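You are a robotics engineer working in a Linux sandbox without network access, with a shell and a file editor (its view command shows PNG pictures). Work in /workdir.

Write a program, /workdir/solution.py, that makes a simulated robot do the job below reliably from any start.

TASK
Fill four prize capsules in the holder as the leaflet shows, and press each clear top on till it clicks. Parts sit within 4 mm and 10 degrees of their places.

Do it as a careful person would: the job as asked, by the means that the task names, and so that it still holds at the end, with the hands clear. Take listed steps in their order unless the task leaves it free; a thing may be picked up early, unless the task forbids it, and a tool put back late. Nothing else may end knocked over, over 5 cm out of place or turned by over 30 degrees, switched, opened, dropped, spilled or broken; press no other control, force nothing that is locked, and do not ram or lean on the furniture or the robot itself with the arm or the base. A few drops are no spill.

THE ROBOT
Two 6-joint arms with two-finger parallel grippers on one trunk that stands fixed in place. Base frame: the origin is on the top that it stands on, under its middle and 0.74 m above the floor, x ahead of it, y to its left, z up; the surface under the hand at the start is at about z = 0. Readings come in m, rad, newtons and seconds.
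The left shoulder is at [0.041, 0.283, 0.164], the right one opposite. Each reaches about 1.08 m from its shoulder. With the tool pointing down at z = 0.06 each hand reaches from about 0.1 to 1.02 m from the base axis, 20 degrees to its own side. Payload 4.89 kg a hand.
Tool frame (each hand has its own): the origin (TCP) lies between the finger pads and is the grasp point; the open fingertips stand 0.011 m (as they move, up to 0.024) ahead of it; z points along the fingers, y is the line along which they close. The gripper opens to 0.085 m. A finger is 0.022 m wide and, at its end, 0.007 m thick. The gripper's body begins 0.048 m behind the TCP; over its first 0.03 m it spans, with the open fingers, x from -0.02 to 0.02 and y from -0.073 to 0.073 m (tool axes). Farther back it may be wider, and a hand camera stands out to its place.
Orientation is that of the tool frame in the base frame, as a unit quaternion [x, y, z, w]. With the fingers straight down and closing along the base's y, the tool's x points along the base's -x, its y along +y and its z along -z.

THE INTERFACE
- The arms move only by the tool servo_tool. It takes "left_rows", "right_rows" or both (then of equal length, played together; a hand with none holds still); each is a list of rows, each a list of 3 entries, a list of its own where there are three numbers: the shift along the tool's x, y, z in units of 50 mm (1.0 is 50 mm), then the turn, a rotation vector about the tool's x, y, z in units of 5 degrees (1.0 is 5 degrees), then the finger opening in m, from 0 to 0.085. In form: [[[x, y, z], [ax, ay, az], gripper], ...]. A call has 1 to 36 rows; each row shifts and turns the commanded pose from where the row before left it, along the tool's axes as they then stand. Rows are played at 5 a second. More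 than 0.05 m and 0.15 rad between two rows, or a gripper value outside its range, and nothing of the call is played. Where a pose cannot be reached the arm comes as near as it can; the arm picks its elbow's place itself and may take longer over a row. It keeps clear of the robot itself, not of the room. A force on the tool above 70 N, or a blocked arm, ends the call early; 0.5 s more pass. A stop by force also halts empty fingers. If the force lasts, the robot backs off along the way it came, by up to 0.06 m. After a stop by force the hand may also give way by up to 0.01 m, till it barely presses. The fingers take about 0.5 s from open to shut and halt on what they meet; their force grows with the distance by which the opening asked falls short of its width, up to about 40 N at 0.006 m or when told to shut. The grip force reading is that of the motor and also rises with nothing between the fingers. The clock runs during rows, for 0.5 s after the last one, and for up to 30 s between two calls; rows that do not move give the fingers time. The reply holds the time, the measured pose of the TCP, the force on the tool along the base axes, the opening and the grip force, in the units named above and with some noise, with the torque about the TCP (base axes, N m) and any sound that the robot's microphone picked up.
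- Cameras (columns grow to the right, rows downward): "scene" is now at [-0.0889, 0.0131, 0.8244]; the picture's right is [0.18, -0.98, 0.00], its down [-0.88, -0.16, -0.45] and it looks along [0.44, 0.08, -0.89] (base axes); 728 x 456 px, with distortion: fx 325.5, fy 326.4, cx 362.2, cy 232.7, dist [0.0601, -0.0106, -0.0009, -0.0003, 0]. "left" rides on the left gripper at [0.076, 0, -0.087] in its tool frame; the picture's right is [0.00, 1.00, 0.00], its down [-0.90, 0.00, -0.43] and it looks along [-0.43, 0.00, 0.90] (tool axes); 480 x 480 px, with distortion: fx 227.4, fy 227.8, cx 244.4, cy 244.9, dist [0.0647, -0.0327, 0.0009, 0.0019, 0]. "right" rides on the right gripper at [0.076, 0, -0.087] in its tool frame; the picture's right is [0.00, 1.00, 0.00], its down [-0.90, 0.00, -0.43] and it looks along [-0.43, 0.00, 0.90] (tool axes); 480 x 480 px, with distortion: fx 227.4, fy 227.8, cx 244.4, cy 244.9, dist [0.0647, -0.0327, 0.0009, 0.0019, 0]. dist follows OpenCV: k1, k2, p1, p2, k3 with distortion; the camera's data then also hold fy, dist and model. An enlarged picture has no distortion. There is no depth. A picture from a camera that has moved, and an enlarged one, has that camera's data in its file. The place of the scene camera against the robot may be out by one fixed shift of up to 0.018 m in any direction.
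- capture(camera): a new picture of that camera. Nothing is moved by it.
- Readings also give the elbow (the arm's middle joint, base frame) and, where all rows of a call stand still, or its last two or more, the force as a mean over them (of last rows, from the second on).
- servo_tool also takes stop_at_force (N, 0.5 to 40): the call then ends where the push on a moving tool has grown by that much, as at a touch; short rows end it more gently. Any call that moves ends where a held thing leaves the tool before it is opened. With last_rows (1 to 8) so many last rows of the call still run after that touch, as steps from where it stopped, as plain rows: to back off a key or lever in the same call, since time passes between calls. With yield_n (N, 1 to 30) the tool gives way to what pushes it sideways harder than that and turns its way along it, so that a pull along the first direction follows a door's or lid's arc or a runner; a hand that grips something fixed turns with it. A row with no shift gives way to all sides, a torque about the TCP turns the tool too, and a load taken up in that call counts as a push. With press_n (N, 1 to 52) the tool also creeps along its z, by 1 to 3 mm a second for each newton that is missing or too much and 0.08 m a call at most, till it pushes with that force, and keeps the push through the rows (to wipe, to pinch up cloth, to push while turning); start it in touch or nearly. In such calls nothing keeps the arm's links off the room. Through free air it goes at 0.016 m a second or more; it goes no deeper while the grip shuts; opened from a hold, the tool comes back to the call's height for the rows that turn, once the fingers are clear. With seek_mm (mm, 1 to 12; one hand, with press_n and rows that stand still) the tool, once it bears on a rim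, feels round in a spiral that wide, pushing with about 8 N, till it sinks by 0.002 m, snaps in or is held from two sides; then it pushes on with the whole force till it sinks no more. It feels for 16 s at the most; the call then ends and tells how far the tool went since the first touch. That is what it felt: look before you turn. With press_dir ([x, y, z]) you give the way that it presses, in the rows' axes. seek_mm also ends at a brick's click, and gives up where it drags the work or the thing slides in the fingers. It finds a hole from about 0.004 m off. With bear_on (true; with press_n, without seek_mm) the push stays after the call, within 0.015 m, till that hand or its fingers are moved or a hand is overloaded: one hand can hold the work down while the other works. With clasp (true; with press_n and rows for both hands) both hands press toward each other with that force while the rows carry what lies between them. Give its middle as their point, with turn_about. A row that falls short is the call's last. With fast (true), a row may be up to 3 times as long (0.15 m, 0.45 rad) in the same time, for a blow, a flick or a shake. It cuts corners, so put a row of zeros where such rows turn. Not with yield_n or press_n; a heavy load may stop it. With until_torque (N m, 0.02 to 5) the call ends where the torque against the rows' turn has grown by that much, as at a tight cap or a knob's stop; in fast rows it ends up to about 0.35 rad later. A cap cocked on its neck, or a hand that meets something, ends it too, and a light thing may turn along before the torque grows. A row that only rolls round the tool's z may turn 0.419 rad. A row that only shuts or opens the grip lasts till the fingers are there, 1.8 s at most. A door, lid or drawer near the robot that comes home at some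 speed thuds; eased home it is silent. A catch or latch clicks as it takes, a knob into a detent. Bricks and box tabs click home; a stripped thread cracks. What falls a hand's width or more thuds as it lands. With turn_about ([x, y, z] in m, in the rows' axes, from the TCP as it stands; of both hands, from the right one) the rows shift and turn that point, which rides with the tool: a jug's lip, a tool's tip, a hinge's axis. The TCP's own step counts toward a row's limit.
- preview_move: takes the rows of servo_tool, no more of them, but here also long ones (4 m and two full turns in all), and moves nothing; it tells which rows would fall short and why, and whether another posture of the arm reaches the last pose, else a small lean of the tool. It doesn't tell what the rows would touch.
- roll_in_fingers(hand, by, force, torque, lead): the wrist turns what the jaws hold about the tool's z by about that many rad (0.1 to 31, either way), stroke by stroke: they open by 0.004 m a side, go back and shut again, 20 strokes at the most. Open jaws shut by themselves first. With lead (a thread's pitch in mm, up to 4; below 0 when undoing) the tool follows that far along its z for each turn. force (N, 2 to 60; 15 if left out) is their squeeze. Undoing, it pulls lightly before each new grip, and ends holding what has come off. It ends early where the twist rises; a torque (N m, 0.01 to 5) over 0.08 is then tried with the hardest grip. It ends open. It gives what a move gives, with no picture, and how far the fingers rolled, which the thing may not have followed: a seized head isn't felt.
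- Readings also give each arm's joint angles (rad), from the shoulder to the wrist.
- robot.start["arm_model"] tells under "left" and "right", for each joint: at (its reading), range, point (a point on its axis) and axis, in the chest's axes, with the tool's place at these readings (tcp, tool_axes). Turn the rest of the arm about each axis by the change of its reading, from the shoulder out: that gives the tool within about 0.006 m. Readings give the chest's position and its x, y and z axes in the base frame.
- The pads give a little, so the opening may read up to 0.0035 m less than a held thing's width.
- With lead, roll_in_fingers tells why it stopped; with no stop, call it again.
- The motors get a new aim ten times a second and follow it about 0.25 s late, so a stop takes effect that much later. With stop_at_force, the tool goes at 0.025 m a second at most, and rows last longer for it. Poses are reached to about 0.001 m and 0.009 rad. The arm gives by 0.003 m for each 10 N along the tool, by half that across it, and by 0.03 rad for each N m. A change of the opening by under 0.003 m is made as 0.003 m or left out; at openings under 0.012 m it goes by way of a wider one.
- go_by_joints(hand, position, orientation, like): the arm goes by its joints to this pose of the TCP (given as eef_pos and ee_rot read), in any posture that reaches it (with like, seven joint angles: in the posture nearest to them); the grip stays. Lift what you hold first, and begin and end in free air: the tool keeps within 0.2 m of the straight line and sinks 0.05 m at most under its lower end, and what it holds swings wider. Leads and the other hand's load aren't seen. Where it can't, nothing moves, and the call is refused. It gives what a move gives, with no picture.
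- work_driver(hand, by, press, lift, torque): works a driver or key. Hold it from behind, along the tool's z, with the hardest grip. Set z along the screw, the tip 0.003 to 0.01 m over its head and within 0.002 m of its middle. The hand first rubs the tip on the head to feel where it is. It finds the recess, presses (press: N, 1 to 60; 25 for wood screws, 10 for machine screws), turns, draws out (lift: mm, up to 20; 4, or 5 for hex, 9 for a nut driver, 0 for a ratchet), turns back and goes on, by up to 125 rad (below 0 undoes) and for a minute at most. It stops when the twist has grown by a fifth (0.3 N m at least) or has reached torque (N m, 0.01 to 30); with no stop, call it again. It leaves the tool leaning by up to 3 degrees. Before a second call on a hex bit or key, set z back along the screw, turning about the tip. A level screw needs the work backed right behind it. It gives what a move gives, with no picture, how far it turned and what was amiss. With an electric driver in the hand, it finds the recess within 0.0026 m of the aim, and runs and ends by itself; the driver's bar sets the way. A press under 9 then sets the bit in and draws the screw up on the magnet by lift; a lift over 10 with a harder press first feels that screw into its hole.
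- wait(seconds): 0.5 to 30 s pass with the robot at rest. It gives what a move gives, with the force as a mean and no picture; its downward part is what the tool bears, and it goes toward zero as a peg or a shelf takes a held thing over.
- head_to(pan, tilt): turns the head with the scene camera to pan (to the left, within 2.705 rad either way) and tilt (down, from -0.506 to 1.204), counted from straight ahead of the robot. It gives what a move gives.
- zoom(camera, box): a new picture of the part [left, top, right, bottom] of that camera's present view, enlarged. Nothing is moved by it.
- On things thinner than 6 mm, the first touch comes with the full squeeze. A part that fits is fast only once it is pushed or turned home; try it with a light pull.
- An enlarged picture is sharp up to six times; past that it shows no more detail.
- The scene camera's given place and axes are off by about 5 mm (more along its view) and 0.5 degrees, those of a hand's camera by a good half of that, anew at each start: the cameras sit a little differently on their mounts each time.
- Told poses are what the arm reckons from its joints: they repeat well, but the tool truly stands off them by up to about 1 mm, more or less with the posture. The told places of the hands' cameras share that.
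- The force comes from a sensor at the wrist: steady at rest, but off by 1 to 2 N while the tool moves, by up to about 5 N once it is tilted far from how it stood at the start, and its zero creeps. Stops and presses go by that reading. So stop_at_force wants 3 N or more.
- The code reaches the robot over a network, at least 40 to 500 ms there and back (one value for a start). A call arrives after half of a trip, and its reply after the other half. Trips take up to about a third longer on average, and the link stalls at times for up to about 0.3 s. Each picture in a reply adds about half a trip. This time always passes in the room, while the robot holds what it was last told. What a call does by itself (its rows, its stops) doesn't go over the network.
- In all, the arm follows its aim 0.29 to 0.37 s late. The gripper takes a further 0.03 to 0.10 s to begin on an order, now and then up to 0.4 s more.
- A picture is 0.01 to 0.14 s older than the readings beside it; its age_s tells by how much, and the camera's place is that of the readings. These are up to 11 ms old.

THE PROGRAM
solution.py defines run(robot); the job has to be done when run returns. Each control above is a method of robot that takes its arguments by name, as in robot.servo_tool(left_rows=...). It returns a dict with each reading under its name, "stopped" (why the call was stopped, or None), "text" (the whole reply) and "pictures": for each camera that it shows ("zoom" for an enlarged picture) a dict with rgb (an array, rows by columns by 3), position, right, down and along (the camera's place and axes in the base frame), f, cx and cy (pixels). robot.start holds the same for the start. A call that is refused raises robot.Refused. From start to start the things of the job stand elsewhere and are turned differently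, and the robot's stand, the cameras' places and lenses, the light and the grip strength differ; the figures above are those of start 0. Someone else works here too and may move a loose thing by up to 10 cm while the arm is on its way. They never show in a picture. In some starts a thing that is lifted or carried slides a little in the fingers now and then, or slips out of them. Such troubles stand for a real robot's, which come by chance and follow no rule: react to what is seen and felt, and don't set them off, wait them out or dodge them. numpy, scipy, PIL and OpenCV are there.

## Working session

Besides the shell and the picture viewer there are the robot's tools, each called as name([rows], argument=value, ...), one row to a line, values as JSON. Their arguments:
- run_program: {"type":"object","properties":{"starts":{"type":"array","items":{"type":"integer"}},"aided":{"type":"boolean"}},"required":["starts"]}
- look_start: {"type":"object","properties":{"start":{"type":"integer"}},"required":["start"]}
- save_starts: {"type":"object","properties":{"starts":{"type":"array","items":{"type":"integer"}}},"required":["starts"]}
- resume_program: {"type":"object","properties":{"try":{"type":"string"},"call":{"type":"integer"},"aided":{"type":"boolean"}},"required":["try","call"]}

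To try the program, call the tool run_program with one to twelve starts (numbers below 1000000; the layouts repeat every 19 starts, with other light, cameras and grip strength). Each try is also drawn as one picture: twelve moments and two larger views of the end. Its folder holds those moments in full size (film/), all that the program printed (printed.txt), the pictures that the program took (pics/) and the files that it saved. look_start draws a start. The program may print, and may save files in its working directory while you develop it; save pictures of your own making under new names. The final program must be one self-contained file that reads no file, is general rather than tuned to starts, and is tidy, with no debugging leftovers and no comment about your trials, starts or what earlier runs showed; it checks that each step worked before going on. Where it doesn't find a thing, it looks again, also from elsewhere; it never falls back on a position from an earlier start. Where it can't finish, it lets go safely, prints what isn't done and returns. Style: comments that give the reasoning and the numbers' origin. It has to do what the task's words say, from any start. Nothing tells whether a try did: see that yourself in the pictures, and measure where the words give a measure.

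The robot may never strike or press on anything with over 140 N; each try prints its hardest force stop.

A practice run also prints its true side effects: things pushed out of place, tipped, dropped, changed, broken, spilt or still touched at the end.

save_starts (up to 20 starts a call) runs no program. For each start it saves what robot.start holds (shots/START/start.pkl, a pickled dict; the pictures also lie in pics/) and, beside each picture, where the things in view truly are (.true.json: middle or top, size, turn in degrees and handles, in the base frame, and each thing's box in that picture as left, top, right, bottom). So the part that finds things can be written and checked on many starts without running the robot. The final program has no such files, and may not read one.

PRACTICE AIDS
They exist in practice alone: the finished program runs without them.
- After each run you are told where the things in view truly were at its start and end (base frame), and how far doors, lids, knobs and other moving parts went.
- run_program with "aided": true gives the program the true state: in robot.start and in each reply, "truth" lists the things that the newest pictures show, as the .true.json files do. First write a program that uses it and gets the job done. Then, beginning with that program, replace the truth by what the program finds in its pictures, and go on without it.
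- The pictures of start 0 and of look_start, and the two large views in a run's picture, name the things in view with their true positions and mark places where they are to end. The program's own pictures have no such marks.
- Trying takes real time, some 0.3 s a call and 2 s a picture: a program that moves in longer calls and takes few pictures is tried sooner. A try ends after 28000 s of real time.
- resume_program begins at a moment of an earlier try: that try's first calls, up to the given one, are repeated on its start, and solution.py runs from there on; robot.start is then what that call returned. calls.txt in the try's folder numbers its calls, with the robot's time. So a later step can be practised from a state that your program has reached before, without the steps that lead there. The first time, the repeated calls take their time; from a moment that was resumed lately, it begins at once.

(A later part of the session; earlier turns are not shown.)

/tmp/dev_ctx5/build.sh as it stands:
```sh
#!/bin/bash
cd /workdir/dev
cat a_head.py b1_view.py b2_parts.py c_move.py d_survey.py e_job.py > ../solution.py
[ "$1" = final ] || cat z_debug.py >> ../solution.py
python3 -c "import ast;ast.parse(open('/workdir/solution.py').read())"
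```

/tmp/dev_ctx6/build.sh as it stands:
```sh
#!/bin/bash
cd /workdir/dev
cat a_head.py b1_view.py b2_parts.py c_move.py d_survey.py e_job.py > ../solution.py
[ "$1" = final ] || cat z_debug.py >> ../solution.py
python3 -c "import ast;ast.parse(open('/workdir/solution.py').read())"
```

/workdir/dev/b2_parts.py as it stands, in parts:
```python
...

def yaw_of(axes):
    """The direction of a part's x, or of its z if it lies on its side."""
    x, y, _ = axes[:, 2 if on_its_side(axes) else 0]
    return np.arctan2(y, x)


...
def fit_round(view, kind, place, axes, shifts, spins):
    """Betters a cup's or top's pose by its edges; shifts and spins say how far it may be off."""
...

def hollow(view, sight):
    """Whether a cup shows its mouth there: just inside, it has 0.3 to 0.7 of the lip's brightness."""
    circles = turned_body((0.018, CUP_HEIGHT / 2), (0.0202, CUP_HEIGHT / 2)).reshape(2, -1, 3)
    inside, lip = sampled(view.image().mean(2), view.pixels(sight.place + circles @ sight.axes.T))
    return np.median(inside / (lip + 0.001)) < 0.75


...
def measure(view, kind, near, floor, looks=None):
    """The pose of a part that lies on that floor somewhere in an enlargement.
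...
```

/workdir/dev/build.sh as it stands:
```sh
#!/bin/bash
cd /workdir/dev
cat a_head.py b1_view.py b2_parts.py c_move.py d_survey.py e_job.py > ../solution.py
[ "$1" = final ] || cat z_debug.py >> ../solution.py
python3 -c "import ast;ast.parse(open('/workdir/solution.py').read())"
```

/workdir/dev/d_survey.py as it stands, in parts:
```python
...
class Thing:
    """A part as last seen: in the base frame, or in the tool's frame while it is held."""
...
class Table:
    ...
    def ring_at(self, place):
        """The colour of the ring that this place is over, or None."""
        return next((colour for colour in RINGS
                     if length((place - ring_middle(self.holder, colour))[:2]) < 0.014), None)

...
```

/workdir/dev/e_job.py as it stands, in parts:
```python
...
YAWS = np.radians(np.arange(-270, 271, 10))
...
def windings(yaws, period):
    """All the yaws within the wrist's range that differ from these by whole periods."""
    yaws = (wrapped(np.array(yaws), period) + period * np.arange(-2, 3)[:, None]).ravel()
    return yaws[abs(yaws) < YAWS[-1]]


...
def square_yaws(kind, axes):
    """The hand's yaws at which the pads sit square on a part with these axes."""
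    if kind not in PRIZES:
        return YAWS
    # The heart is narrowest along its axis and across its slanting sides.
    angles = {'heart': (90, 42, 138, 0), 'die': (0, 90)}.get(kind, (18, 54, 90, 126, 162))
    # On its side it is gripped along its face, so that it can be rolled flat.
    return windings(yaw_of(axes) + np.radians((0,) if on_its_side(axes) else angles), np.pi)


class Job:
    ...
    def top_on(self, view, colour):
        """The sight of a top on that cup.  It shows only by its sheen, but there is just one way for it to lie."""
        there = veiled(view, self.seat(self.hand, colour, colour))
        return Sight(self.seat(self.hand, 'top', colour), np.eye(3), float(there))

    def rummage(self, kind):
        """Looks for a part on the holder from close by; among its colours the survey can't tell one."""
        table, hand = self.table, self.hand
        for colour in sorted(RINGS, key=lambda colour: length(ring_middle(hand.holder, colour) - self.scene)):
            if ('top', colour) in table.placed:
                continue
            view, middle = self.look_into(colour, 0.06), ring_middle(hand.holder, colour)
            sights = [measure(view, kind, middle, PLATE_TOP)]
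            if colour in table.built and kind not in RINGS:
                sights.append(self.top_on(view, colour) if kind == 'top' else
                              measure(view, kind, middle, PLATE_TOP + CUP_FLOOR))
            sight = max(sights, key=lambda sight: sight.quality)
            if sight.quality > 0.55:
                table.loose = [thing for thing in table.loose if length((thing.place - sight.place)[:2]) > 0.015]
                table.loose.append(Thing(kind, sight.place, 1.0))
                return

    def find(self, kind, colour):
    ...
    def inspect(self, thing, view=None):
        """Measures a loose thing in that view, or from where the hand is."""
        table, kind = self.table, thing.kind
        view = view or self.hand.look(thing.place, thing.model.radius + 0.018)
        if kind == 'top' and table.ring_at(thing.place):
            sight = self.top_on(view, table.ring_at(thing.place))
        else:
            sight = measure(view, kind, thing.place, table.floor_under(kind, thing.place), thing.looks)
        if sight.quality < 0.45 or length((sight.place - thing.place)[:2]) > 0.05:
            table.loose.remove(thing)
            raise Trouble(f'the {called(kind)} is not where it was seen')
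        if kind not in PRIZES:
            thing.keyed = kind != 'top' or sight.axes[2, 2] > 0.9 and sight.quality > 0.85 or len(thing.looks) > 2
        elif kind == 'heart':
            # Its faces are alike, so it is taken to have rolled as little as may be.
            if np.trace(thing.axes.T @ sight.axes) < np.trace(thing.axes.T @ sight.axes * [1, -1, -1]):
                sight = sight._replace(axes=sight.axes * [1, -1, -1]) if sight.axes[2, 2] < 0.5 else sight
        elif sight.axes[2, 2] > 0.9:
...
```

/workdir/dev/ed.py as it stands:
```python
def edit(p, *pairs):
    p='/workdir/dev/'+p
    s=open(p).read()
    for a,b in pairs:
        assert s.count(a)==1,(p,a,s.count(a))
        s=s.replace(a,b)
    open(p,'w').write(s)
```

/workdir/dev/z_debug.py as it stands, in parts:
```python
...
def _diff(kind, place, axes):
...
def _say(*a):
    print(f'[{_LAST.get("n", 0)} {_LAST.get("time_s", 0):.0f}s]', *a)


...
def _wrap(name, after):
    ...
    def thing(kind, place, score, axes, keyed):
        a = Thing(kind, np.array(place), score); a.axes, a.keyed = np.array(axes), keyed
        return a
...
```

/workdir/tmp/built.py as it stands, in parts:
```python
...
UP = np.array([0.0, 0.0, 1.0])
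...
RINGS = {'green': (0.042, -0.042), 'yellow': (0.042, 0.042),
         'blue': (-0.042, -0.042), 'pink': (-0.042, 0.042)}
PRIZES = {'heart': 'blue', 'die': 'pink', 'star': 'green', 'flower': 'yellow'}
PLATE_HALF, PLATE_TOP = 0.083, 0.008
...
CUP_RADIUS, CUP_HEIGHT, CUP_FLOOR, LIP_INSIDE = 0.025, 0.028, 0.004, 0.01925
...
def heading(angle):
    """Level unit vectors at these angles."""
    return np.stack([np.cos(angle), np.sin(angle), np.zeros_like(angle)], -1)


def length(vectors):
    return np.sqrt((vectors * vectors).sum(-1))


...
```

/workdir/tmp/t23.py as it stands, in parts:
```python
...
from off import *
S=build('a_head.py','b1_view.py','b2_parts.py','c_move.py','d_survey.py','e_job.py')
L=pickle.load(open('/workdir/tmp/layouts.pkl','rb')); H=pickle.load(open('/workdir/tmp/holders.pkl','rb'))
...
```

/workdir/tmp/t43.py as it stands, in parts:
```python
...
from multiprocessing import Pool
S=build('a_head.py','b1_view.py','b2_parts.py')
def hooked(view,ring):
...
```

```bash
cd /workdir; cat dev/z_debug.py | sed -n 1,302p; cat dev/resume.py; cat dev/ed.py
```

```text
# ================================================================== DEV ONLY
import pickle as _pickle, time as _time, traceback as _tb
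_LAST = {}
_REC = []
_run = run


def _things():
    t = _LAST.get('truth')
    return [] if t is None else (t['things'] if isinstance(t, dict) else t)


def _true(kind, place):
    name = 'cup' if kind in RINGS else 'dice' if kind == 'die' else kind
    c = [a for a in _things() if name in a['name']]
    return min(c, key=lambda a: length(np.array(a['centre']) - place)) if c else None


def _diff(kind, place, axes):
    t = _true(kind, place)
    if t is None:
        return 'no truth'
    c = np.array(t['centre']); c[2] = np.mean(t['foot_top_z'])
    s = ''
    if kind in PRIZES:
        y = np.radians(t['yaw'] + 90)
        if kind in ('star', 'flower') and t['tilt'] < 20:
            c = c - 0.0011 * heading(np.array(y))
        s = f' yaw {np.degrees(wrapped(yaw_of(axes) - y)):.0f}'
    return f'err {np.round((place - c) * 1e3, 1).tolist()}{s} tilt {np.degrees(np.arccos(np.clip(axes[2, 2], -1, 1))):.0f}/{t["tilt"]}'


_LOG = []


def print(*a):
    _LOG.append(' '.join(map(str, a)))
    open('log.txt', 'a').write(_LOG[-1] + '\n')


def _say(*a):
    print(f'[{_LAST.get("n", 0)} {_LAST.get("time_s", 0):.0f}s]', *a)


def _keep(tag, view, *args):
    pic = {k: v for k, v in view.picture.items() if k != 'rgb'}
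    _REC.append((tag, _LAST['n'], view.hand.name, view.hand.mount, view.hand.grey, view.hand.holder, pic, args, _things()))


def _wrap(name, after):
    old = globals()[name]

    def new(*a, **k):
        r = old(*a, **k)
        after(r, *a)
        return r
    globals()[name] = new


def _m(r, view, kind, near, floor, looks=None):
    _keep('lie', view, kind, near, floor); _say(' lie', kind, view.hand.name[0], np.round(r.place, 3).tolist(), f'q {r.quality:.2f}', _diff(kind, r.place, r.axes))


def _h(r, view, kind, place, axes, tool):
    _keep('held', view, kind, place, axes, tool); _say(' held', kind, f'q {r.quality:.2f} moved', np.round((r.place - place) @ tool * 1e3, 1).tolist(), _diff(kind, r.place, r.axes), '| exp', _diff(kind, place, axes), f'gap {view.hand.gap:.4f} {view.hand.squeeze}')


_wrap('measure', _m); _wrap('measure_held', _h)
_wrap('fit_holder', lambda r, v, h: _say('cal', v[0].hand.name, len(v), np.round(r[0], 4).tolist(), np.round(r[1] * 1e3, 1).tolist(), round(r[2], 2)))


def _method(cls, name, after=None, before=None):
    old = getattr(cls, name)

    def new(self, *a, **k):
        if before:
            before(self, *a)
        r = old(self, *a, **k)
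        if after:
            after(self, r, *a)
        return r
    setattr(cls, name, new)


def _c(self, r, view, colour):
    _keep('cup', view, colour); m = ring_middle(self.hand.holder, colour) + CUP_HEIGHT / 2 * UP
    _say(' cup', colour, r, _diff(colour, m + np.r_[self.cups.get(colour, (0, 0)), 0], np.eye(3)))


def _v(r, view, cup):
    points = cup + turned_body((0.016, CUP_HEIGHT / 2), (0.018, CUP_HEIGHT / 2))
    _say(' veil', r, np.percentile(saturation(sampled(view.image(), view.pixels(points)[None])), [10, 50, 90]).round(2))


_wrap('veiled', _v)


def _u(r, view, cup):
    colour = _JOB[0].table.ring_at(cup); kind = next(k for k, c in PRIZES.items() if c == colour); prize = _JOB[0].table.placed[kind, colour]
    s = Matcher(r, kind, prize.place, True).lying([prize.axes], PLATE_TOP + CUP_FLOOR)
    _say(' under', kind, f'q {s.quality:.2f} off {length((s.place - cup)[:2]) * 1e3:.1f} turn {np.degrees(wrapped(view.hand.holder[2] - yaw_of(s.axes), prize.model.period)):.0f}', _diff(kind, s.place, s.axes))


_wrap('unveiled', _u)
_unveiled = unveiled


def unveiled(view, cup):
    r = _unveiled(view, cup)
    key = ('blind', _JOB[0].table.ring_at(cup))
    if CHAOS.get('blind') and key not in _LAST:
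        _LAST[key] = True
        _say('CHAOS blind')
        r.rgb = r.rgb * 0
    return r


_method(Job, 'cup_stands', _c)
_method(Job, 'pick', before=lambda s, t, g, w: _say('pick', t.kind, s.hand.name, np.round(g, 3).tolist()))
_method(Job, 'put', lambda s, r, p: _say(' put short', round(r * 1e3, 1), np.round((s.hand.place - p[:3]) * 1e3, 1).tolist(), np.round(p, 3).tolist()))
_method(Job, 'set_aside', before=lambda s, p, c=None: _say(' aside', round(p, 2)))
_method(Job, 'topple', before=lambda s, p, w: _say('TOPPLE', p.kind, np.round(w, 2).tolist()))
_method(Job, 'nudge', before=lambda s, m, o, t: _say(' nudge', np.round(o * 1e3, 1).tolist(), round(np.degrees(t))))
_method(Job, 'recover', before=lambda s: _say('RECOVER', np.round(s.hand.pose, 3).tolist(), _LAST.get('stop')))
_method(Table, 'note', lambda s, r, v: _say('note', len(v), ' '.join(f'{t.kind}({t.place[0]:.2f},{t.place[1]:.2f}){t.score:.1f}' for t in s.loose)))


_play = Hand.play


def _play_log(self, *poses, **k):
    r = _play(self, *poses, **k)
    if k.get('stop_at_force') == 5:
        open('land.txt', 'a').write(f"{_LAST['n']} {self.name} {self.load.kind if self.load else '-'} {k['step']} {bool(r)} {np.round((self.place - poses[-1][:3]) * 1e3, 2).tolist()} {np.round(poses[-1], 4).tolist()}\n")
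    return r


Hand.play = _play_log
CHAOS = {}
_JOB = []
_method(Job, '__init__', lambda s, r, robot: _JOB.append(s))
_method(Job, 'rummage', before=lambda s, k: _say('rummage', k))
_RNG = []


def _chaos(robot, k):
    """Lets the load fall somewhere on its way, to practise the recovery."""
    hand = _JOB[0].hand
    key = hand.name + '_rows'
    if hand.load is None or len(k) > 1 or key not in k or not _LAST.get('travel'):
        return None
    rng, kind = _RNG[0], hand.load.kind
    group = 'cup' if kind in RINGS else 'top' if kind == 'top' else 'prize'
    if rng.random() > CHAOS.get(group, 0) or _LAST.get(('slips', group), 0) >= CHAOS.get('most', 3):
        return None
    rows = k[key]
    if len(rows) < 5:
        return None
    n = max(0, len(rows) - 4 - int(rng.random() ** 1.5 * CHAOS.get('rows', 7)))
    if 'within' in CHAOS:
        if not _JOB[0].table.ring_at(_LAST['goal'][:3]) and off_plate(hand.holder, _LAST['goal'][:3]) > 0 or length((hand.place - _LAST['goal'][:3])[:2]) < 0.05:
            return None
        left = np.cumsum([length(np.array(row[0])) * 0.05 for row in rows][::-1])[::-1]
        n = int(np.argmax(left <= rng.uniform(*CHAOS['within'])))
    _LAST['slips', group] = _LAST.get(('slips', group), 0) + 1
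    rows = rows[:n] + [[a, b, hand.gap + 0.006] for a, b, g in rows[n:n + 2]]
    robot.servo_tool(**{key: rows})
    r = robot.servo_tool(**{key: [[[0, 0, 0], [0, 0, 0], hand.opening]] * 3})
    _LAST['n'] += 1
    r['stopped'] = 'chaos'
    _say('CHAOS', kind, np.round(np.array(r[hand.name + '_eef_pos'][:2]) - hand.holder[:2], 3))
    return r


_put = Job.put


def _put_off(self, pose):
    if self.hand.load.kind == 'top' and pose[2] > 0.045 and _RNG[0].random() < CHAOS.get('off', 0):
        pose = pose + np.r_[0.0018 * heading(_RNG[0].uniform(0, 6.3)), 0, 0]
    return _put(self, pose)


Job.put = _put_off
_travel = Hand.travel


def _travel_on(self, *a, **k):
    _LAST['travel'], _LAST['goal'] = True, a[0]
    try:
        return _travel(self, *a, **k)
    finally:
        _LAST['travel'] = False


Hand.travel = _travel_on


def _verdict(robot):
    t = robot.capture(camera='scene').get('truth')
    if t is None or _JOB[0].table.holder is None:
        return
    things = t['things'] if isinstance(t, dict) else t
    h = _JOB[0].table.holder
    h = np.array([0.24 + 0.05 * round((h[0] - 0.24) / 0.05), 0.05 * round(h[1] / 0.05), 0])
    out, bad = [], []
    for kind, colour in PRIZES.items():
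        m = ring_middle(h, colour)
        for name, z in ((kind.replace('die', 'dice'), 0.02), ('cup', 0.022), ('top', 0.044)):
            c = [a for a in things if name in a['name'] and length(np.array(a['centre'][:2]) - m[:2]) < 0.02]
            if not c:
                out.append(f'{colour}:{name}?')
                continue
            a = c[0]
            d = length(np.array(a['centre']) - [m[0] + 0.0011 * (name in ('star', 'flower')), m[1], z]) * 1e3
            y = 0 if name in ('cup', 'top') else wrapped(a['yaw'] + 90, 360)
            if name not in ('cup', 'top'):
                out.append(f'{name[0]} {d:.1f} {y:.0f}')
            if d > 3.2 or abs(y) > 7 or a['tilt'] > 5:
                bad.append(f'BAD {colour} {name} {d:.1f} yaw {y:.0f} tilt {a["tilt"]}')
    print('[0 0s] VERDICT', ', '.join(out + bad))


_STATES = {}
RESUME = []


def _snapshot(job):
    t = job.table
    flat = lambda thing: (thing.kind, thing.place.tolist(), thing.score, thing.axes.tolist(), thing.keyed)
    if job.hand.load is None and _LAST.get('servo'):
        _STATES[_LAST['servo']] = dict(
            loose=[flat(a) for a in t.loose], placed={k: flat(a) for k, a in t.placed.items()}, built=dict(t.built),
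            cups={k: v.tolist() for k, v in job.cups.items()}, holder=t.holder.tolist(), leaflet=t.leaflet.tolist(),
            active=job.hand.name, n=_LAST['servo'],
            hands={h.name: dict(opening=h.opening, **{k: getattr(h, k).tolist() for k in ('holder', 'mount', 'grey', 'pose', 'aim')}) for h in t.hands},
            lens={h.name: {k: np.array(v).tolist() for k, v in job.robot.start['pictures'][h.name].items() if k != 'rgb'} for h in t.hands})


def _restore(job):
    s, t = RESUME[0], job.table

    def thing(kind, place, score, axes, keyed):
        a = Thing(kind, np.array(place), score); a.axes, a.keyed = np.array(axes), keyed
        return a
    t.loose, t.placed = [thing(*a) for a in s['loose']], {k: thing(*a) for k, a in s['placed'].items()}
    t.built, job.cups = s['built'], {k: np.array(v) for k, v in s['cups'].items()}
    t.holder, t.leaflet = np.array(s['holder']), np.array(s['leaflet'])
    for h in t.hands:
        for k, v in s['hands'][h.name].items():
            setattr(h, k, v if k == 'opening' else np.array(v))
        h.take(job.robot.start)
        if h.name == s['active']:
            job.hand = h
    job.robot.start = dict(job.robot.start, pictures={k: dict(v, rgb=np.zeros((480, 480, 3), np.uint8)) for k, v in s['lens'].items()})
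    _LAST['n'] = s['n']


_method(Job, 'undone', before=_snapshot)
_prepare = Job.prepare
Job.prepare = lambda job: _restore(job) if RESUME else _prepare(job)


class _Robot:
    def __init__(self, robot):
        self._r, self.start, self.Refused = robot, robot.start, robot.Refused

    def __getattr__(self, name):
        def call(**k):
            _LAST['made'] = _LAST.get('made', 0) + 1
            if _LAST['made'] > CHAOS.get('cap', 900):
                raise RuntimeError('call cap')
            r = (name == 'servo_tool' and _chaos(self._r, k)) or getattr(self._r, name)(**k)
            _LAST['n'] = _LAST.get('n', 0) + 1
            if name in ('zoom', 'capture'):
                _LAST['truth'] = r.get('truth')
            _LAST['time_s'] = r.get('time_s', _LAST.get('time_s', 0))
            if name == 'servo_tool':
                _LAST['servo'] = _LAST['n']
                _LAST['stop'] = (r['stopped'] or '')[:90]
                side = 'left' if 'left_rows' in k else 'right'
                if k.get('press_n', 0) > 6 or 'press_dir' in k or k.get('stop_at_force') == 15 or (r['stopped'] and 'stop_at_force' not in k):
                    _say('  servo', {a: b for a, b in k.items() if 'rows' not in a}, _LAST['stop'], r[side + '_eef_pos'], r[side + '_force'])
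            for line in r['text'].splitlines():
                if line.startswith('heard') or 'fall short' in line or 'out of reach' in line:
                    _say('  TEXT', line[:150])
            return r
        return call


def run(robot):
    _RNG.append(np.random.default_rng(CHAOS.get('seed', 0) + int(1e5 * abs(robot.start['left_eef_pos'][0]))))
    try:
        _run(_Robot(robot))
    except Exception:
        print(_tb.format_exc()[-1500:] if _LAST['made'] <= CHAOS.get('cap', 900) else 'CAP')
    _say('end')
    _verdict(robot)
    _pickle.dump(_REC, open('rec.pkl', 'wb'))
    _pickle.dump(_STATES, open('states.pkl', 'wb'))
"""resume.py RUN [CALL]: lists the saved states, or appends one to solution.py"""
import sys,pickle
S=pickle.load(open(f'/workdir/runs/{sys.argv[1]}/states.pkl','rb'))
if len(sys.argv)<3:
    print(' '.join(f"{n}:{len(s['placed'])}" for n,s in S.items()))
else:
    open('/workdir/solution.py','a').write('\nRESUME.append('+repr(S[int(sys.argv[2])]).replace('np.float64','').replace('np.True_','True').replace('np.False_','False').replace('np.float32','')+')\n')
def edit(p, *pairs):
    p='/workdir/dev/'+p
    s=open(p).read()
    for a,b in pairs:
        assert s.count(a)==1,(p,a,s.count(a))
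        s=s.replace(a,b)
    open(p,'w').write(s)
```

```bash
cd /workdir/dev; PYTHONPATH=. python3 - <<'E'
from ed import edit
edit('b2_parts.py',
('''def yaw_of(axes):
    """The direction of a part's x, or of its z if it lies on its side."""
''','''def leaning(axes):
    """Whether a part is about halfway between upright and on its side."""
    return 0.5 <= axes[2, 2] < 0.8


def yaw_of(axes):
    """The direction of a part's x, or of its z if it lies on its side."""
'''),
('''def hollow(view, sight):
''','''def slid_off(view, cup):
    """The sight of a top that has slid off that cup.

    It then leans outward by 47 degrees, with its rim hooked on the lip or its mouth against the cup's side.
    The holder's own edges can make up 0.6 of such an outline, so that much counts for nothing.
    """
    best = max((fit_round(view, 'top', np.r_[cup[:2], height] + aside * way, cv2.Rodrigues(0.83 * np.cross(UP, way))[0],
                          np.diag([0.004, 0.004, 0.002]), np.array([0.2 * UP, 0.05 * np.cross(UP, way)]))
                for aside, height, count in ((0.025, 0.036, 12), (0.049, 0.027, 20))
                for way in heading(np.arange(count) * 2 * np.pi / count)), key=lambda fit: fit.quality)
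    return best._replace(quality=best.quality * (best.quality > 0.61))


def hollow(view, sight):
'''))
edit('e_job.py',
('''    if kind not in PRIZES:
        return YAWS
''','''    if kind not in PRIZES:
        return windings([np.arctan2(axes[1, 2], axes[0, 2])], np.pi) if leaning(axes) else YAWS
'''),
('''            if colour in table.built and kind not in RINGS:
                sights.append(self.top_on(view, colour) if kind == 'top' else
                              measure(view, kind, middle, PLATE_TOP + CUP_FLOOR))
            sight = max(sights, key=lambda sight: sight.quality)
            if sight.quality > 0.55:
                table.loose = [thing for thing in table.loose if length((thing.place - sight.place)[:2]) > 0.015]
                table.loose.append(Thing(kind, sight.place, 1.0))
                return
''','''            if colour in table.built and kind == 'top':
                sights += [self.top_on(view, colour), slid_off(view, middle)]
            elif colour in table.built and kind in PRIZES:
                sights.append(measure(view, kind, middle, PLATE_TOP + CUP_FLOOR))
            sight = max(sights, key=lambda sight: sight.quality)
            if sight.quality > 0.55:
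                table.loose = [thing for thing in table.loose if length((thing.place - sight.place)[:2]) > 0.015]
                table.loose.append(Thing(kind, sight.place, 1.0))
                table.loose[-1].axes = sight.axes
                return
'''),
('''            sight = self.top_on(view, table.ring_at(thing.place))
        else:
''','''            sight = self.top_on(view, table.ring_at(thing.place))
        elif kind == 'top' and leaning(thing.axes):
            sight = fit_round(view, kind, thing.place, thing.axes, 0.003 * np.eye(3), 0.1 * np.eye(3)[:2])
        else:
'''))
E
cat >> z_debug.py <<'E'


_wrap('slid_off', lambda r, v, c: _say(' slid', np.round(r.place, 3).tolist(), f'q {r.quality:.2f}', _diff('top', r.place, r.axes)))
E
cd ..; ls runs | grep -E "^06[0-3]" | tr '\n' ' '; grep -h -B1 -A3 "CHAOS" runs/063_*/log.txt | head -40; cat tmp/s2.py
```

```text
060_start132 060_start133 060_start134 060_start135 060_start136 060_start137 061_start138 061_start139 061_start140 061_start141 061_start142 061_start143 061_start144 061_start145 061_start146 061_start147 061_start148 061_start149 062_start138 063_start150 063_start151 063_start152 063_start153 [322 508s]  held top q 0.92 moved [0.2, 0.8, -0.5] err [0.5, -0.9, -0.0] tilt 1/0 | exp err [-0.4, -0.8, -0.5] tilt 0/0 gap 0.0508 16.8
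[324 508s] CHAOS top [0.044 0.041]
[325 514s]   servo {} chaos [0.3346, 0.1403, 0.0688] [6.3, -2.5, 9.4]
T the left hand cannot get to [ 0.33  0.14  0.07 -1.92  0.  ]
[325 514s] RECOVER [0.335, 0.14, 0.069, -1.913, 0.002] chaos
--
[439 723s]  held top q 0.82 moved [0.1, 0.6, -0.1] err [0.6, -0.9, -0.2] tilt 0/0 | exp err [0.4, -0.3, -0.3] tilt 0/0 gap 0.0504 17.7
[441 723s] CHAOS top [ 0.043 -0.041]
[442 729s]   servo {} chaos [0.3344, 0.0576, 0.0659] [0.6, 0.2, 0.3]
T the top slipped out of the fingers
[446 732s] SAMPLE green [92.0, 5.0, 6.0] 180 [0.0, 0.027]
--
[490 806s]  held top q 0.95 moved [0.2, 0.4, 0.1] err [0.6, -0.8, 0.2] tilt 0/0 | exp err [0.5, -0.3, 0.3] tilt 0/0 gap 0.0496 16.8
[492 806s] CHAOS top [-0.041  0.042]
[493 810s]   servo {} chaos [0.2502, 0.141, 0.0652] [-0.5, -0.1, 0.3]
T the top slipped out of the fingers
[497 814s] SAMPLE pink [-49.0, 3.0, 19.0] 45 [-0.003, 0.058]
--
[515 854s]  held top q 0.93 moved [-0.1, 0.3, 0.1] err [0.8, 0.4, 0.1] tilt 0/0 | exp err [0.8, 0.1, 0.2] tilt 0/0 gap 0.0504 17.0
[517 854s] CHAOS top [-0.042 -0.041]
[518 859s]   servo {} chaos [0.2489, 0.0586, 0.0668] [-2.6, 1.8, 4.0]
T the top slipped out of the fingers
[522 863s] SAMPLE blue [-24.0, -11.0, 28.0] 47 [0.002, 0.07]
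--
[327 523s]  held top q 0.97 moved [0.0, -0.4, -0.0] err [-1.1, 1.3, -0.3] tilt 0/0 | exp err [-0.7, 1.4, -0.3] tilt 0/0 gap 0.0507 17.6
[329 523s] CHAOS top [0.043 0.042]
[330 530s]   servo {} chaos [0.3317, 0.0934, 0.0657] [-0.1, 0.1, 0.4]
T the top slipped out of the fingers
Traceback (most recent call last):
--
[338 521s]  held top q 0.82 moved [-0.5, 0.9, 0.1] err [2.3, -0.0, -0.4] tilt 0/0 | exp err [1.5, -0.7, -0.3] tilt 0/0 gap 0.0504 19.4
[340 521s] CHAOS top [0.042 0.042]
[341 524s]   servo {} chaos [0.2838, 0.0421, 0.0651] [0.1, 0.2, -0.3]
T the top slipped out of the fingers
Traceback (most recent call last):
--
[300 474s]  held top q 0.90 moved [0.3, -0.5, -0.2] err [0.1, -0.7, 0.1] tilt 0/0 | exp err [0.7, -0.8, -0.1] tilt 0/0 gap 0.0504 18.9
[302 474s] CHAOS top [0.043 0.042]
[303 479s]   servo {} chaos [0.3329, -0.0086, 0.0644] [0.3, 0.5, -0.7]
T the top slipped out of the fingers
# chaos summary: each drop, the looks after it, up to the next pick
import sys,glob,re
for run in sorted(glob.glob(f'/workdir/runs/{sys.argv[1]}_*')):
    L=open(run+'/log.txt').read().splitlines(); print('==',run[14:])
    i=0
    for i,l in enumerate(L):
        if 'CHAOS' in l or 'slipped' in l and not any('CHAOS' in x for x in L[i-3:i]):
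            out=[re.sub(r' \d+s\]',']',l)[:45]]
            for m in L[i+1:]:
                if '] pick' in m or 'CHAOS' in m or 'True err' in m and 'cup' in out[0]+'cup' and 'lie' not in m and len(out)>1 or 'snap' in m: out.append(m.split()[0][1:]+' '+' '.join(m.split()[2:4])); break
                g=re.search(r'lie \w+ . .*q (\S+) (?:err (\[.*?\]).*tilt (\S+)|no truth)',m)
                if g and float(g.group(1))>0.3: out.append(g.group(1)[1:]+(' %.0fmm %s'%(sum(x*x for x in eval(g.group(2)))**.5,g.group(3)) if g.group(2) else ' nt'))
                elif m.startswith('Trying') and 'slipped' not in m: out.append('T:'+m[14:44])
                elif 'note 8' in m or 'note 12' in m: out.append('survey')
                elif 'veil' in m: out.append(m.split()[3])
            print('  ',' | '.join(out[:14]+out[14:][-1:]))
    print('  ',[l for l in L if 'VERDICT' in l or l.startswith('Stopped')][0][:170])
```

```bash
cd /workdir; cat dev/x_tops.py; tail -c 600 solution.py | grep -v RESUME; grep -n "CHAOS.update" solution.py; timeout 500 python3 tmp/t43.py 2>&1 | cut -c1-150 | awk '{ if ($5>0.58) print }' | head -30
```

```text
def work(self):
    for kind, colour in reversed(PRIZES.items()):
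        for _ in range(3):
            try:
                top = self.find('top', colour)
                self.bring(top, colour)
                if any(self.table.ring_at(t.place) == colour for t in self.table.loose):
                    break
            except Trouble as t:
                print('T', t)
                if 'slipped' not in str(t):
                    self.recover(); continue
                self.hand.load = None
                self.hand.withdraw(0.03)
                middle = ring_middle(self.hand.holder, colour)
                for turn in (0, 1.5, -1.5):
                    with contextlib.suppress(Trouble):
                        self.hand.travel(self.view_pose(middle + 0.012 * UP, 0.25, 0.15, 0.064, self.hand.pose[3] + turn), gap=0.064)
                        view = self.hand.look(middle + 0.012 * UP, 0.06)
                        _keep('top', view, 'top', middle, PLATE_TOP)
                        t = _true('top', middle)
                        _say('SAMPLE', colour, np.round((np.array(t['centre']) - middle) * 1e3).tolist(), t['tilt'], t['foot_top_z'])
                break
        self.table.loose = [t for t in self.table.loose if off_plate(self.table.holder, t.place) > 0]
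        self.table.built[colour] = 0.06
Job.work = work
l(self.view_pose(middle + 0.012 * UP, 0.25, 0.15, 0.064, self.hand.pose[3] + turn), gap=0.064)
                        view = self.hand.look(middle + 0.012 * UP, 0.06)
                        _keep('top', view, 'top', middle, PLATE_TOP)
                        t = _true('top', middle)
                        _say('SAMPLE', colour, np.round((np.array(t['centre']) - middle) * 1e3).tolist(), t['tilt'], t['foot_top_z'])
                break
        self.table.loose = [t for t in self.table.loose if off_plate(self.table.holder, t.place) > 0]
        self.table.built[colour] = 0.06
Job.work = work
2152:CHAOS.update(top=1.0, most=9, within=(0.0,0.045), seed=2, cap=1100)
150 497 0.7s q 0.72 (plain 0.53) at [-49.   1.  19.] tilt 47 | true [-49.   3.  19.] 45
150 503 0.7s q 0.72 (plain 0.48) at [-49.   1.  19.] tilt 47 | true [-49.   3.  19.] 45
150 522 0.7s q 0.75 (plain 0.48) at [-23. -11.  28.] tilt 47 | true [-24. -11.  28.] 47
150 525 0.8s q 0.73 (plain 0.48) at [-23. -11.  28.] tilt 47 | true [-24. -11.  28.] 47
150 528 0.7s q 0.73 (plain 0.46) at [-23. -11.  28.] tilt 47 | true [-24. -11.  28.] 47
153 310 0.7s q 0.60 (plain 0.51) at [38. 32. 19.] tilt 48 | true [28. 84.  6.] 180
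153 367 0.7s q 0.63 (plain 0.53) at [-12. -21.  28.] tilt 47 | true [-11. -21.  28.] 49
153 370 0.7s q 0.70 (plain 0.47) at [-12. -21.  28.] tilt 48 | true [-11. -21.  28.] 49
153 373 0.7s q 0.63 (plain 0.55) at [-12. -21.  28.] tilt 47 | true [-11. -21.  28.] 49
116 383 0.7s q 0.73 (plain 0.40) at [22. -8. 28.] tilt 47 | true [22. -8. 28.] 49
```

```bash
cd /workdir; dev/build.sh; echo "CHAOS.update(top=0.9, most=4, within=(0.008,0.035), seed=2, cap=1400)" >> solution.py
```

```text
(no output)
```

run_program(starts=[150,153,154,155,156,157], aided=true)

```text
start 150: the program ran to its end; ended at 1267 s after 758 calls; force stops 0; side effects: none; picture: runs/064_start150/film.png
truly, at the start (base frame, m): capsule cup middle [0.149, 0.22, 0.014], turned -150.0 degrees; dice prize middle [0.407, 0.319, 0.009], turned 14.0 degrees; capsule cup middle [0.285, 0.215, 0.014], turned 95.0 degrees; heart prize middle [0.215, -0.036, 0.008], turned -130.0 degrees; capsule cup middle [0.369, 0.22, 0.014], turned 156.0 degrees; flower prize middle [0.422, 0.125, 0.008], turned -23.0 degrees; capsule cup middle [0.194, 0.334, 0.014], turned 45.0 degrees; star prize middle [0.389, -0.063, 0.008], turned 77.0 degrees; capsule top middle [0.092, -0.019, 0.014], turned -21.0 degrees; capsule top middle [0.114, -0.131, 0.014], turned 37.0 degrees; capsule top middle [0.321, -0.021, 0.014], turned 179.0 degrees; capsule top middle [0.404, -0.164, 0.014], turned -154.0 degrees; leaflet middle [0.582, 0.084, 0.133], turned -90.0 degrees; twine reel middle [0.62, 0.58, 0.03], turned 180.0 degrees; twine reel middle [0.61, 0.69, 0.03], turned -140.0 degrees
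truly, at the end (base frame, m): capsule cup middle [0.249, 0.141, 0.022], turned -150.0 degrees; dice prize middle [0.248, 0.142, 0.021], turned -90.0 degrees; capsule cup middle [0.249, 0.058, 0.022], turned 94.0 degrees; heart prize middle [0.248, 0.058, 0.02], turned -92.0 degrees; capsule cup middle [0.333, 0.142, 0.022], turned 158.0 degrees; flower prize middle [0.335, 0.143, 0.02], turned -90.0 degrees; capsule cup middle [0.332, 0.066, 0.026], turned 34.0 degrees; star prize middle [0.332, 0.062, 0.022], turned -94.0 degrees; capsule top middle [0.333, 0.142, 0.044], turned -21.0 degrees; capsule top middle [0.195, -0.052, 0.014], turned 36.0 degrees; capsule top middle [0.303, -0.049, 0.014], turned -129.0 degrees; case cover middle [0.392, 0.788, 0.058], turned -90.0 degrees; twine reel middle [0.62, 0.58, 0.03], turned 180.0 degrees; large flower middle [0.19, -0.89, 0.018], turned -39.0 degrees; twine reel middle [0.61, 0.69, 0.03], turned -140.0 degrees; large flower middle [0.11, -0.85, 0.018], turned -90.0 degrees

start 153: the program ran to its end; ended at 1210 s after 744 calls; force stops 0; side effects: none; picture: runs/064_start153/film.png
truly, at the start (base frame, m): capsule cup middle [0.408, 0.008, 0.014], turned 20.0 degrees; dice prize middle [0.251, 0.13, 0.009], turned 166.0 degrees; capsule cup middle [0.292, 0.227, 0.014], turned -166.0 degrees; heart prize middle [0.237, -0.171, 0.008], turned -74.0 degrees; capsule cup middle [0.398, -0.123, 0.014], turned -33.0 degrees; flower prize middle [0.168, -0.006, 0.008], turned 58.0 degrees; capsule cup middle [0.267, 0.071, 0.014], turned -169.0 degrees; star prize middle [0.305, -0.227, 0.008], turned -124.0 degrees; capsule top middle [0.148, 0.089, 0.014], turned 81.0 degrees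; capsule top middle [0.07, -0.166, 0.014], turned 121.0 degrees; capsule top middle [0.24, -0.26, 0.014], turned -114.0 degrees; capsule top middle [0.382, -0.293, 0.014], turned 42.0 degrees; twine reel middle [0.62, -0.53, 0.03], turned -100.0 degrees; leaflet middle [0.584, -0.082, 0.133], turned -92.0 degrees; twine reel middle [0.62, 0.43, 0.03], turned -180.0 degrees
truly, at the end (base frame, m): capsule cup middle [0.248, -0.008, 0.022], turned 21.0 degrees; dice prize middle [0.25, -0.006, 0.021], turned -89.0 degrees; capsule cup middle [0.248, -0.092, 0.022], turned -168.0 degrees; heart prize middle [0.247, -0.091, 0.02], turned -92.0 degrees; capsule cup middle [0.333, -0.008, 0.022], turned -33.0 degrees; flower prize middle [0.335, -0.008, 0.02], turned -89.0 degrees; capsule cup middle [0.332, -0.092, 0.022], turned -165.0 degrees; star prize middle [0.337, -0.093, 0.02], turned -86.0 degrees; capsule top middle [0.333, -0.008, 0.044], turned 102.0 degrees; capsule top middle [0.248, -0.008, 0.044], turned 119.0 degrees; capsule top middle [0.248, -0.092, 0.044], turned 156.0 degrees; capsule top middle [0.332, -0.092, 0.044], turned 6.0 degrees; case cover middle [0.392, 0.638, 0.058], turned -90.0 degrees; twine reel middle [0.61, 0.54, 0.03], turned -140.0 degrees; twine reel middle [0.62, -0.53, 0.03], turned -100.0 degrees

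start 154: the program ran to its end; ended at 1334 s after 804 calls; force stops 0; side effects: none; picture: runs/064_start154/film.png
truly, at the start (base frame, m): capsule cup middle [0.216, 0.116, 0.014], turned -112.0 degrees; dice prize middle [0.053, -0.076, 0.009], turned -115.0 degrees; capsule cup middle [0.133, 0.248, 0.014], turned 101.0 degrees; heart prize middle [0.206, -0.266, 0.008], turned -17.0 degrees; capsule cup middle [0.304, 0.184, 0.014], turned 59.0 degrees; flower prize middle [0.149, 0.132, 0.008], turned 51.0 degrees; capsule cup middle [0.337, 0.331, 0.014], turned -172.0 degrees; star prize middle [0.254, -0.1, 0.008], turned 29.0 degrees; capsule top middle [0.384, -0.311, 0.014], turned 148.0 degrees; capsule top middle [0.052, -0.132, 0.014], turned -99.0 degrees; capsule top middle [0.311, -0.2, 0.014], turned 53.0 degrees; capsule top middle [0.059, -0.226, 0.014], turned -125.0 degrees; leaflet middle [0.485, 0.017, 0.133], turned -88.0 degrees; twine reel middle [0.52, 0.48, 0.03], turned -180.0 degrees; twine reel middle [0.52, -0.48, 0.03], turned -100.0 degrees; twine reel middle [0.51, 0.59, 0.03], turned -140.0 degrees
truly, at the end (base frame, m): capsule cup middle [0.148, 0.042, 0.022], turned -112.0 degrees; dice prize middle [0.148, 0.042, 0.021], turned -90.0 degrees; capsule cup middle [0.149, -0.042, 0.022], turned 30.0 degrees; heart prize middle [0.148, -0.042, 0.02], turned -88.0 degrees; capsule cup middle [0.201, -0.2, 0.014], turned 150.0 degrees; flower prize middle [0.199, -0.204, 0.015], turned -165.0 degrees; capsule cup middle [0.232, -0.042, 0.022], turned -172.0 degrees; star prize middle [0.234, -0.042, 0.02], turned -90.0 degrees; capsule top middle [0.367, -0.289, 0.014], turned 146.0 degrees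; capsule top middle [0.3, 0.157, 0.014], turned 48.0 degrees; capsule top middle [0.24, 0.041, 0.03], turned 29.0 degrees; capsule top middle [0.3, -0.159, 0.014], turned -124.0 degrees; case cover middle [0.292, 0.688, 0.058], turned -90.0 degrees; twine reel middle [0.51, 0.59, 0.03], turned -140.0 degrees; twine reel middle [0.52, -0.48, 0.03], turned -100.0 degrees

start 155: the program ran to its end; ended at 1388 s after 775 calls; force stops 0; side effects: none; picture: runs/064_start155/film.png
truly, at the start (base frame, m): capsule cup middle [0.395, 0.407, 0.014], turned 124.0 degrees; dice prize middle [0.292, -0.045, 0.009], turned -151.0 degrees; capsule cup middle [0.135, 0.232, 0.014], turned 149.0 degrees; heart prize middle [0.431, -0.128, 0.008], turned -64.0 degrees; capsule cup middle [0.164, 0.033, 0.014], turned 13.0 degrees; flower prize middle [0.229, 0.415, 0.008], turned -4.0 degrees; capsule cup middle [0.418, 0.095, 0.014], turned -144.0 degrees; star prize middle [0.392, -0.018, 0.008], turned -9.0 degrees; capsule top middle [0.179, -0.099, 0.014], turned 154.0 degrees; capsule top middle [0.376, -0.261, 0.014], turned -129.0 degrees; capsule top middle [0.343, -0.121, 0.014], turned -174.0 degrees; capsule top middle [0.014, -0.111, 0.014], turned -171.0 degrees; leaflet middle [0.585, 0.082, 0.133], turned -89.0 degrees; twine reel middle [0.62, -0.43, 0.03], turned -100.0 degrees; twine reel middle [0.62, 0.53, 0.03], turned 180.0 degrees
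truly, at the end (base frame, m): capsule cup middle [0.245, 0.092, 0.023], turned 141.0 degrees; dice prize middle [0.247, 0.091, 0.022], turned -78.0 degrees; capsule cup middle [0.248, 0.008, 0.022], turned 148.0 degrees; heart prize middle [0.249, 0.008, 0.02], turned -92.0 degrees; capsule cup middle [0.286, 0.099, 0.031], turned 74.0 degrees; flower prize middle [0.291, 0.097, 0.023], turned -115.0 degrees; capsule cup middle [0.333, 0.008, 0.022], turned -154.0 degrees; star prize middle [0.333, 0.007, 0.02], turned -89.0 degrees; capsule top middle [0.381, 0.12, 0.018], turned 146.0 degrees; capsule top middle [0.373, 0.139, 0.027], turned 162.0 degrees; capsule top middle [0.35, 0.218, 0.014], turned -27.0 degrees; capsule top middle [0.35, 0.08, 0.028], turned -118.0 degrees; case cover middle [0.392, 0.738, 0.058], turned -90.0 degrees; twine reel middle [0.61, 0.64, 0.03], turned -140.0 degrees; twine reel middle [0.62, 0.53, 0.03], turned 180.0 degrees

start 156: the program ran to its end; ended at 1274 s after 720 calls; force stops 0; side effects: none; picture: runs/064_start156/film.png
truly, at the start (base frame, m): capsule cup middle [0.183, 0.156, 0.014], turned -159.0 degrees; dice prize middle [0.421, -0.012, 0.009], turned 134.0 degrees; capsule cup middle [0.297, 0.431, 0.014], turned 140.0 degrees; heart prize middle [0.1, -0.168, 0.008], turned -133.0 degrees; capsule cup middle [0.186, 0.029, 0.014], turned 117.0 degrees; flower prize middle [0.399, 0.117, 0.008], turned 49.0 degrees; capsule cup middle [0.237, 0.304, 0.014], turned 70.0 degrees; star prize middle [0.395, 0.055, 0.008], turned -27.0 degrees; capsule top middle [0.351, -0.234, 0.014], turned 142.0 degrees; capsule top middle [0.216, -0.187, 0.014], turned -23.0 degrees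; capsule top middle [0.397, -0.107, 0.014], turned 122.0 degrees; capsule top middle [0.191, -0.075, 0.014], turned 153.0 degrees; leaflet middle [0.57, 0.105, 0.133], turned -86.0 degrees; twine reel middle [0.62, -0.38, 0.03], turned -100.0 degrees; twine reel middle [0.62, 0.58, 0.03], turned 180.0 degrees
truly, at the end (base frame, m): capsule cup middle [0.248, 0.142, 0.022], turned -158.0 degrees; dice prize middle [0.248, 0.142, 0.021], turned -89.0 degrees; capsule cup middle [0.248, 0.058, 0.022], turned 141.0 degrees; heart prize middle [0.249, 0.058, 0.02], turned -88.0 degrees; capsule cup middle [0.332, 0.142, 0.022], turned 119.0 degrees; flower prize middle [0.335, 0.142, 0.02], turned -87.0 degrees; capsule cup middle [0.332, 0.058, 0.022], turned 51.0 degrees; star prize middle [0.334, 0.058, 0.02], turned -89.0 degrees; capsule top middle [0.248, 0.142, 0.044], turned 142.0 degrees; capsule top middle [0.332, 0.058, 0.044], turned -22.0 degrees; capsule top middle [0.248, 0.058, 0.044], turned -162.0 degrees; capsule top middle [0.332, 0.142, 0.044], turned -107.0 degrees; case cover middle [0.392, 0.788, 0.058], turned -90.0 degrees; drip board middle [0.251, 0.81, 0.003], turned -90.0 degrees; twine reel middle [0.62, 0.58, 0.03], turned 180.0 degrees; twine reel middle [0.61, 0.69, 0.03], turned -140.0 degrees

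start 157: the program ran to its end; ended at 2382 s after 1404 calls; force stops 0; side effects: none; picture: runs/064_start157/film.png
truly, at the start (base frame, m): capsule cup middle [0.221, 0.322, 0.014], turned 162.0 degrees; dice prize middle [0.316, 0.298, 0.009], turned 26.0 degrees; capsule cup middle [0.116, 0.025, 0.014], turned 158.0 degrees; heart prize middle [0.417, -0.049, 0.008], turned 54.0 degrees; capsule cup middle [0.434, 0.183, 0.014], turned 110.0 degrees; flower prize middle [0.319, 0.208, 0.008], turned 0.0 degrees; capsule cup middle [0.105, 0.185, 0.014], turned -38.0 degrees; star prize middle [0.347, -0.044, 0.008], turned 86.0 degrees; capsule top middle [0.296, -0.141, 0.014], turned 21.0 degrees; capsule top middle [0.246, -0.281, 0.014], turned 178.0 degrees; capsule top middle [0.462, -0.25, 0.014], turned -139.0 degrees; leaflet middle [0.584, 0.05, 0.133], turned -90.0 degrees; twine reel middle [0.62, 0.53, 0.03], turned 180.0 degrees; twine reel middle [0.61, 0.64, 0.03], turned -140.0 degrees; twine reel middle [0.62, -0.43, 0.03], turned -100.0 degrees
truly, at the end (base frame, m): capsule cup middle [0.248, 0.092, 0.022], turned 163.0 degrees; dice prize middle [0.249, 0.091, 0.021], turned -90.0 degrees; capsule cup middle [0.249, 0.008, 0.022], turned 156.0 degrees; capsule cup middle [0.33, -0.092, 0.036], turned -176.0 degrees; flower prize middle [0.329, -0.094, 0.012], turned 7.0 degrees; capsule cup middle [0.332, 0.008, 0.022], turned -38.0 degrees; capsule top middle [0.331, -0.089, 0.014], turned -73.0 degrees; capsule top middle [0.246, -0.281, 0.014], turned 178.0 degrees; capsule top middle [0.283, 0.155, 0.014], turned 128.0 degrees; capsule top middle [0.454, 0.15, 0.014], turned -124.0 degrees;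 case cover middle [0.392, 0.738, 0.058], turned -90.0 degrees; twine reel middle [0.62, 0.53, 0.03], turned 180.0 degrees; drip board middle [0.251, 0.76, 0.003], turned -90.0 degrees; twine reel middle [0.61, 0.64, 0.03], turned -140.0 degrees
```

```bash
cd /workdir; python3 tmp/s2.py 064 | cut -c1-260; for s in 150 153; do echo == $s; grep -n "CHAOS" runs/064_start$s/log.txt | head -1; done
```

```text
== 064_start150
   [332] CHAOS top [0.042 0.042] | .49 11mm 0/11 | False | .41 7mm 0/11 | False | .52 196mm 0/0 | False | .44 119mm 0/0 | False | .61 1mm 4/11 | .63 1mm 3/11 | .72 1mm 5/11 | .75 1mm 6/11 | 361 pick top
   [369] CHAOS top [0.041 0.042] | .52 133mm 0/180 | False | .51 214mm 0/180 | False | .39 143mm 0/180 | False | .43 109mm 0/0 | False | .63 1mm 180/180 | .66 2mm 180/180 | .62 1mm 180/180 | .59 1mm 180/180 | 398 pick top
   [432] CHAOS top [0.042 0.043] | .50 137mm 0/180 | False | .54 208mm 0/0 | False | .43 136mm 0/180 | False | .43 124mm 0/0 | False | .56 6mm 0/180 | .65 2mm 180/180 | .63 1mm 180/180 | .63 2mm 180/180 | 461 pick top
   [540] CHAOS top [ 0.043 -0.043] | .45 27mm 180/54 | True | True | True | 554 pick top
   Trying again: the top slipped out of the fing | .41 32mm 0/56 | True | .75 1mm 0/0 | .72 1mm 0/0 | .80 1mm 0/0 | .81 1mm 0/0 | 580 pick top
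   Stopped: no green cup is to be seen.  Not done: the green cup on its ring; the star in the green cup; a top clicked on the green cup; a top clicked on the pink cup; a top
== 064_start153
   [364] CHAOS top [ 0.042 -0.041] | .40 26mm 0/180 | False | .59 9mm 180/180 | False | .73 3mm 179/180 | .45 2mm 168/180 | T:the top is not where it was se | .88 1mm 0/0 | 388 pick top
   [396] CHAOS top [ 0.041 -0.043] | .35 37mm 0/180 | False | False | .51 148mm 0/0 | False | .88 1mm 0/0 | 413 pick top
   [421] CHAOS top [ 0.041 -0.044] | .38 18mm 157/45 | False | 441 pick top
   [475] CHAOS top [ 0.043 -0.042] | .56 9mm 0/180 | False | .66 1mm 180/176 | .65 0mm 180/176 | .58 1mm 180/176 | .57 2mm 180/176 | 495 pick top
   Trying again: the top slipped out of the fing | .61 nt | .72 nt | .79 nt | .56 nt | 694 pick top
   [0 0s] VERDICT h 1.4 -2, d 3.0 1, s 4.0 4, f 1.9 1, BAD green star 4.0 yaw 4 tilt 0
== 064_start154
   [373] CHAOS top [0.042 0.04 ] | .46 113mm 0/180 | False | False | .49 240mm 0/180 | False | False | .73 1mm 180/180 | .90 1mm 180/180 | .71 1mm 180/180 | .58 1mm 180/180 | 402 pick top
   [433] CHAOS top [0.043 0.041] | .46 124mm 0/0 | False | False | .48 200mm 0/0 | False | .34 181mm 0/0 | False | .92 1mm 0/0 | 453 pick top
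   [461] CHAOS top [0.042 0.04 ] | .44 106mm 0/180 | False | False | .51 258mm 0/180 | False | False | .71 1mm 180/180 | .86 1mm 180/180 | .80 1mm 180/180 | .65 0mm 180/180 | 490 pick top
   Trying again: the top slipped out of the fing | .91 2mm 0/0 | 504 pick top
   [512] CHAOS top [0.043 0.039] | .42 76mm 0/35 | True | True | True | 526 pick top
   Trying again: the top slipped out of the fing | .61 12mm 0/180 | .66 3mm 180/180 | .66 1mm 180/180 | .64 1mm 180/180 | 553 pick top
   Trying again: the top slipped out of the fing | .48 7mm 0/0 | T:the top is not where it was se | True | True | 691 pick top
   Stopped: 20 attempts have not got a top clicked on the yellow cup.  Not done: a top clicked on the yellow cup; a top clicked on the green cup; a top clicked on the pink c
== 064_start155
   [345] CHAOS top [0.044 0.039] | T:the left hand cannot get to [  | .65 1mm 180/180 | .84 0mm 180/180 | .66 1mm 180/180 | .65 0mm 180/180 | 364 pick top
   [392] CHAOS top [0.042 0.041] | .50 140mm 0/180 | False | False | .52 167mm 0/180 | False | .46 106mm 0/0 | False | .92 1mm 0/0 | 412 pick top
   [420] CHAOS top [0.042 0.042] | .53 15mm 0/46 | False | False | T:the top is not where it was se | T:there is no way to grip the to | .87 0mm 0/0 | 445 pick top
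   [453] CHAOS top [0.041 0.042] | .53 16mm 0/34 | False | .52 180mm 0/180 | False | .39 84mm 0/34 | False | .40 157mm 0/4 | False | .86 1mm 0/0 | 473 pick top
   Trying again: the top slipped out of the fing | .65 nt | .70 nt | .63 nt | .72 nt | 756 pick top
   Stopped: 20 attempts have not got a top clicked on the yellow cup.  Not done: a top clicked on the yellow cup; a top clicked on the green cup; a top clicked on the pink c
== 064_start156
   [328] CHAOS top [0.041 0.042] | .41 128mm 0/180 | False | .48 211mm 0/0 | False | False | .35 131mm 0/0 | False | .68 9mm 0/180 | .69 0mm 180/180 | .72 1mm 180/180 | .62 2mm 180/180 | 360 pick top
   [391] CHAOS top [0.043 0.042] | .45 24mm 0/48 | False | 411 pick top
   [444] CHAOS top [0.041 0.042] | .44 nt | False | .51 nt | False | False | False | .63 nt | .72 nt | .65 nt | .57 nt | 473 pick top
   [523] CHAOS top [0.04  0.041] | .42 23mm 0/0 | False | .51 158mm 0/0 | False | .63 10mm 0/169 | False | .60 3mm 170/169 | .64 2mm 170/169 | .57 1mm 170/169 | .46 1mm 168/169 | 549 pick top
   [0 0s] VERDICT h 1.0 2, d 1.0 1, s 0.9 1, f 1.9 3
== 064_start157
   [350] CHAOS top [0.041 0.042] | .41 164mm 0/180 | False | .52 115mm 0/180 | False | False | False | .67 1mm 180/180 | .83 3mm 178/180 | .60 0mm 180/180 | .44 18mm 0/180 | T:the top is not where it was se | .86 0mm 0/0 | 388 pick top
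   [396] CHAOS top [0.042 0.041] | .46 28mm 0/44 | False | False | .49 65mm 180/180 | False | False | .88 1mm 0/0 | 416 pick top
   [426] CHAOS top [0.044 0.042] | .41 22mm 0/180 | True | True | True | 440 pick top
   [0 0s] VERDICT h 1.0 -2, blue:top?, d 1.7 0, pink:top?, green:star?, green:top?, yellow:flower?, yellow:cup?, yellow:top?
== 150
90:[332 528s] CHAOS top [0.042 0.042]
== 153
94:[364 574s] CHAOS top [ 0.042 -0.041]
```

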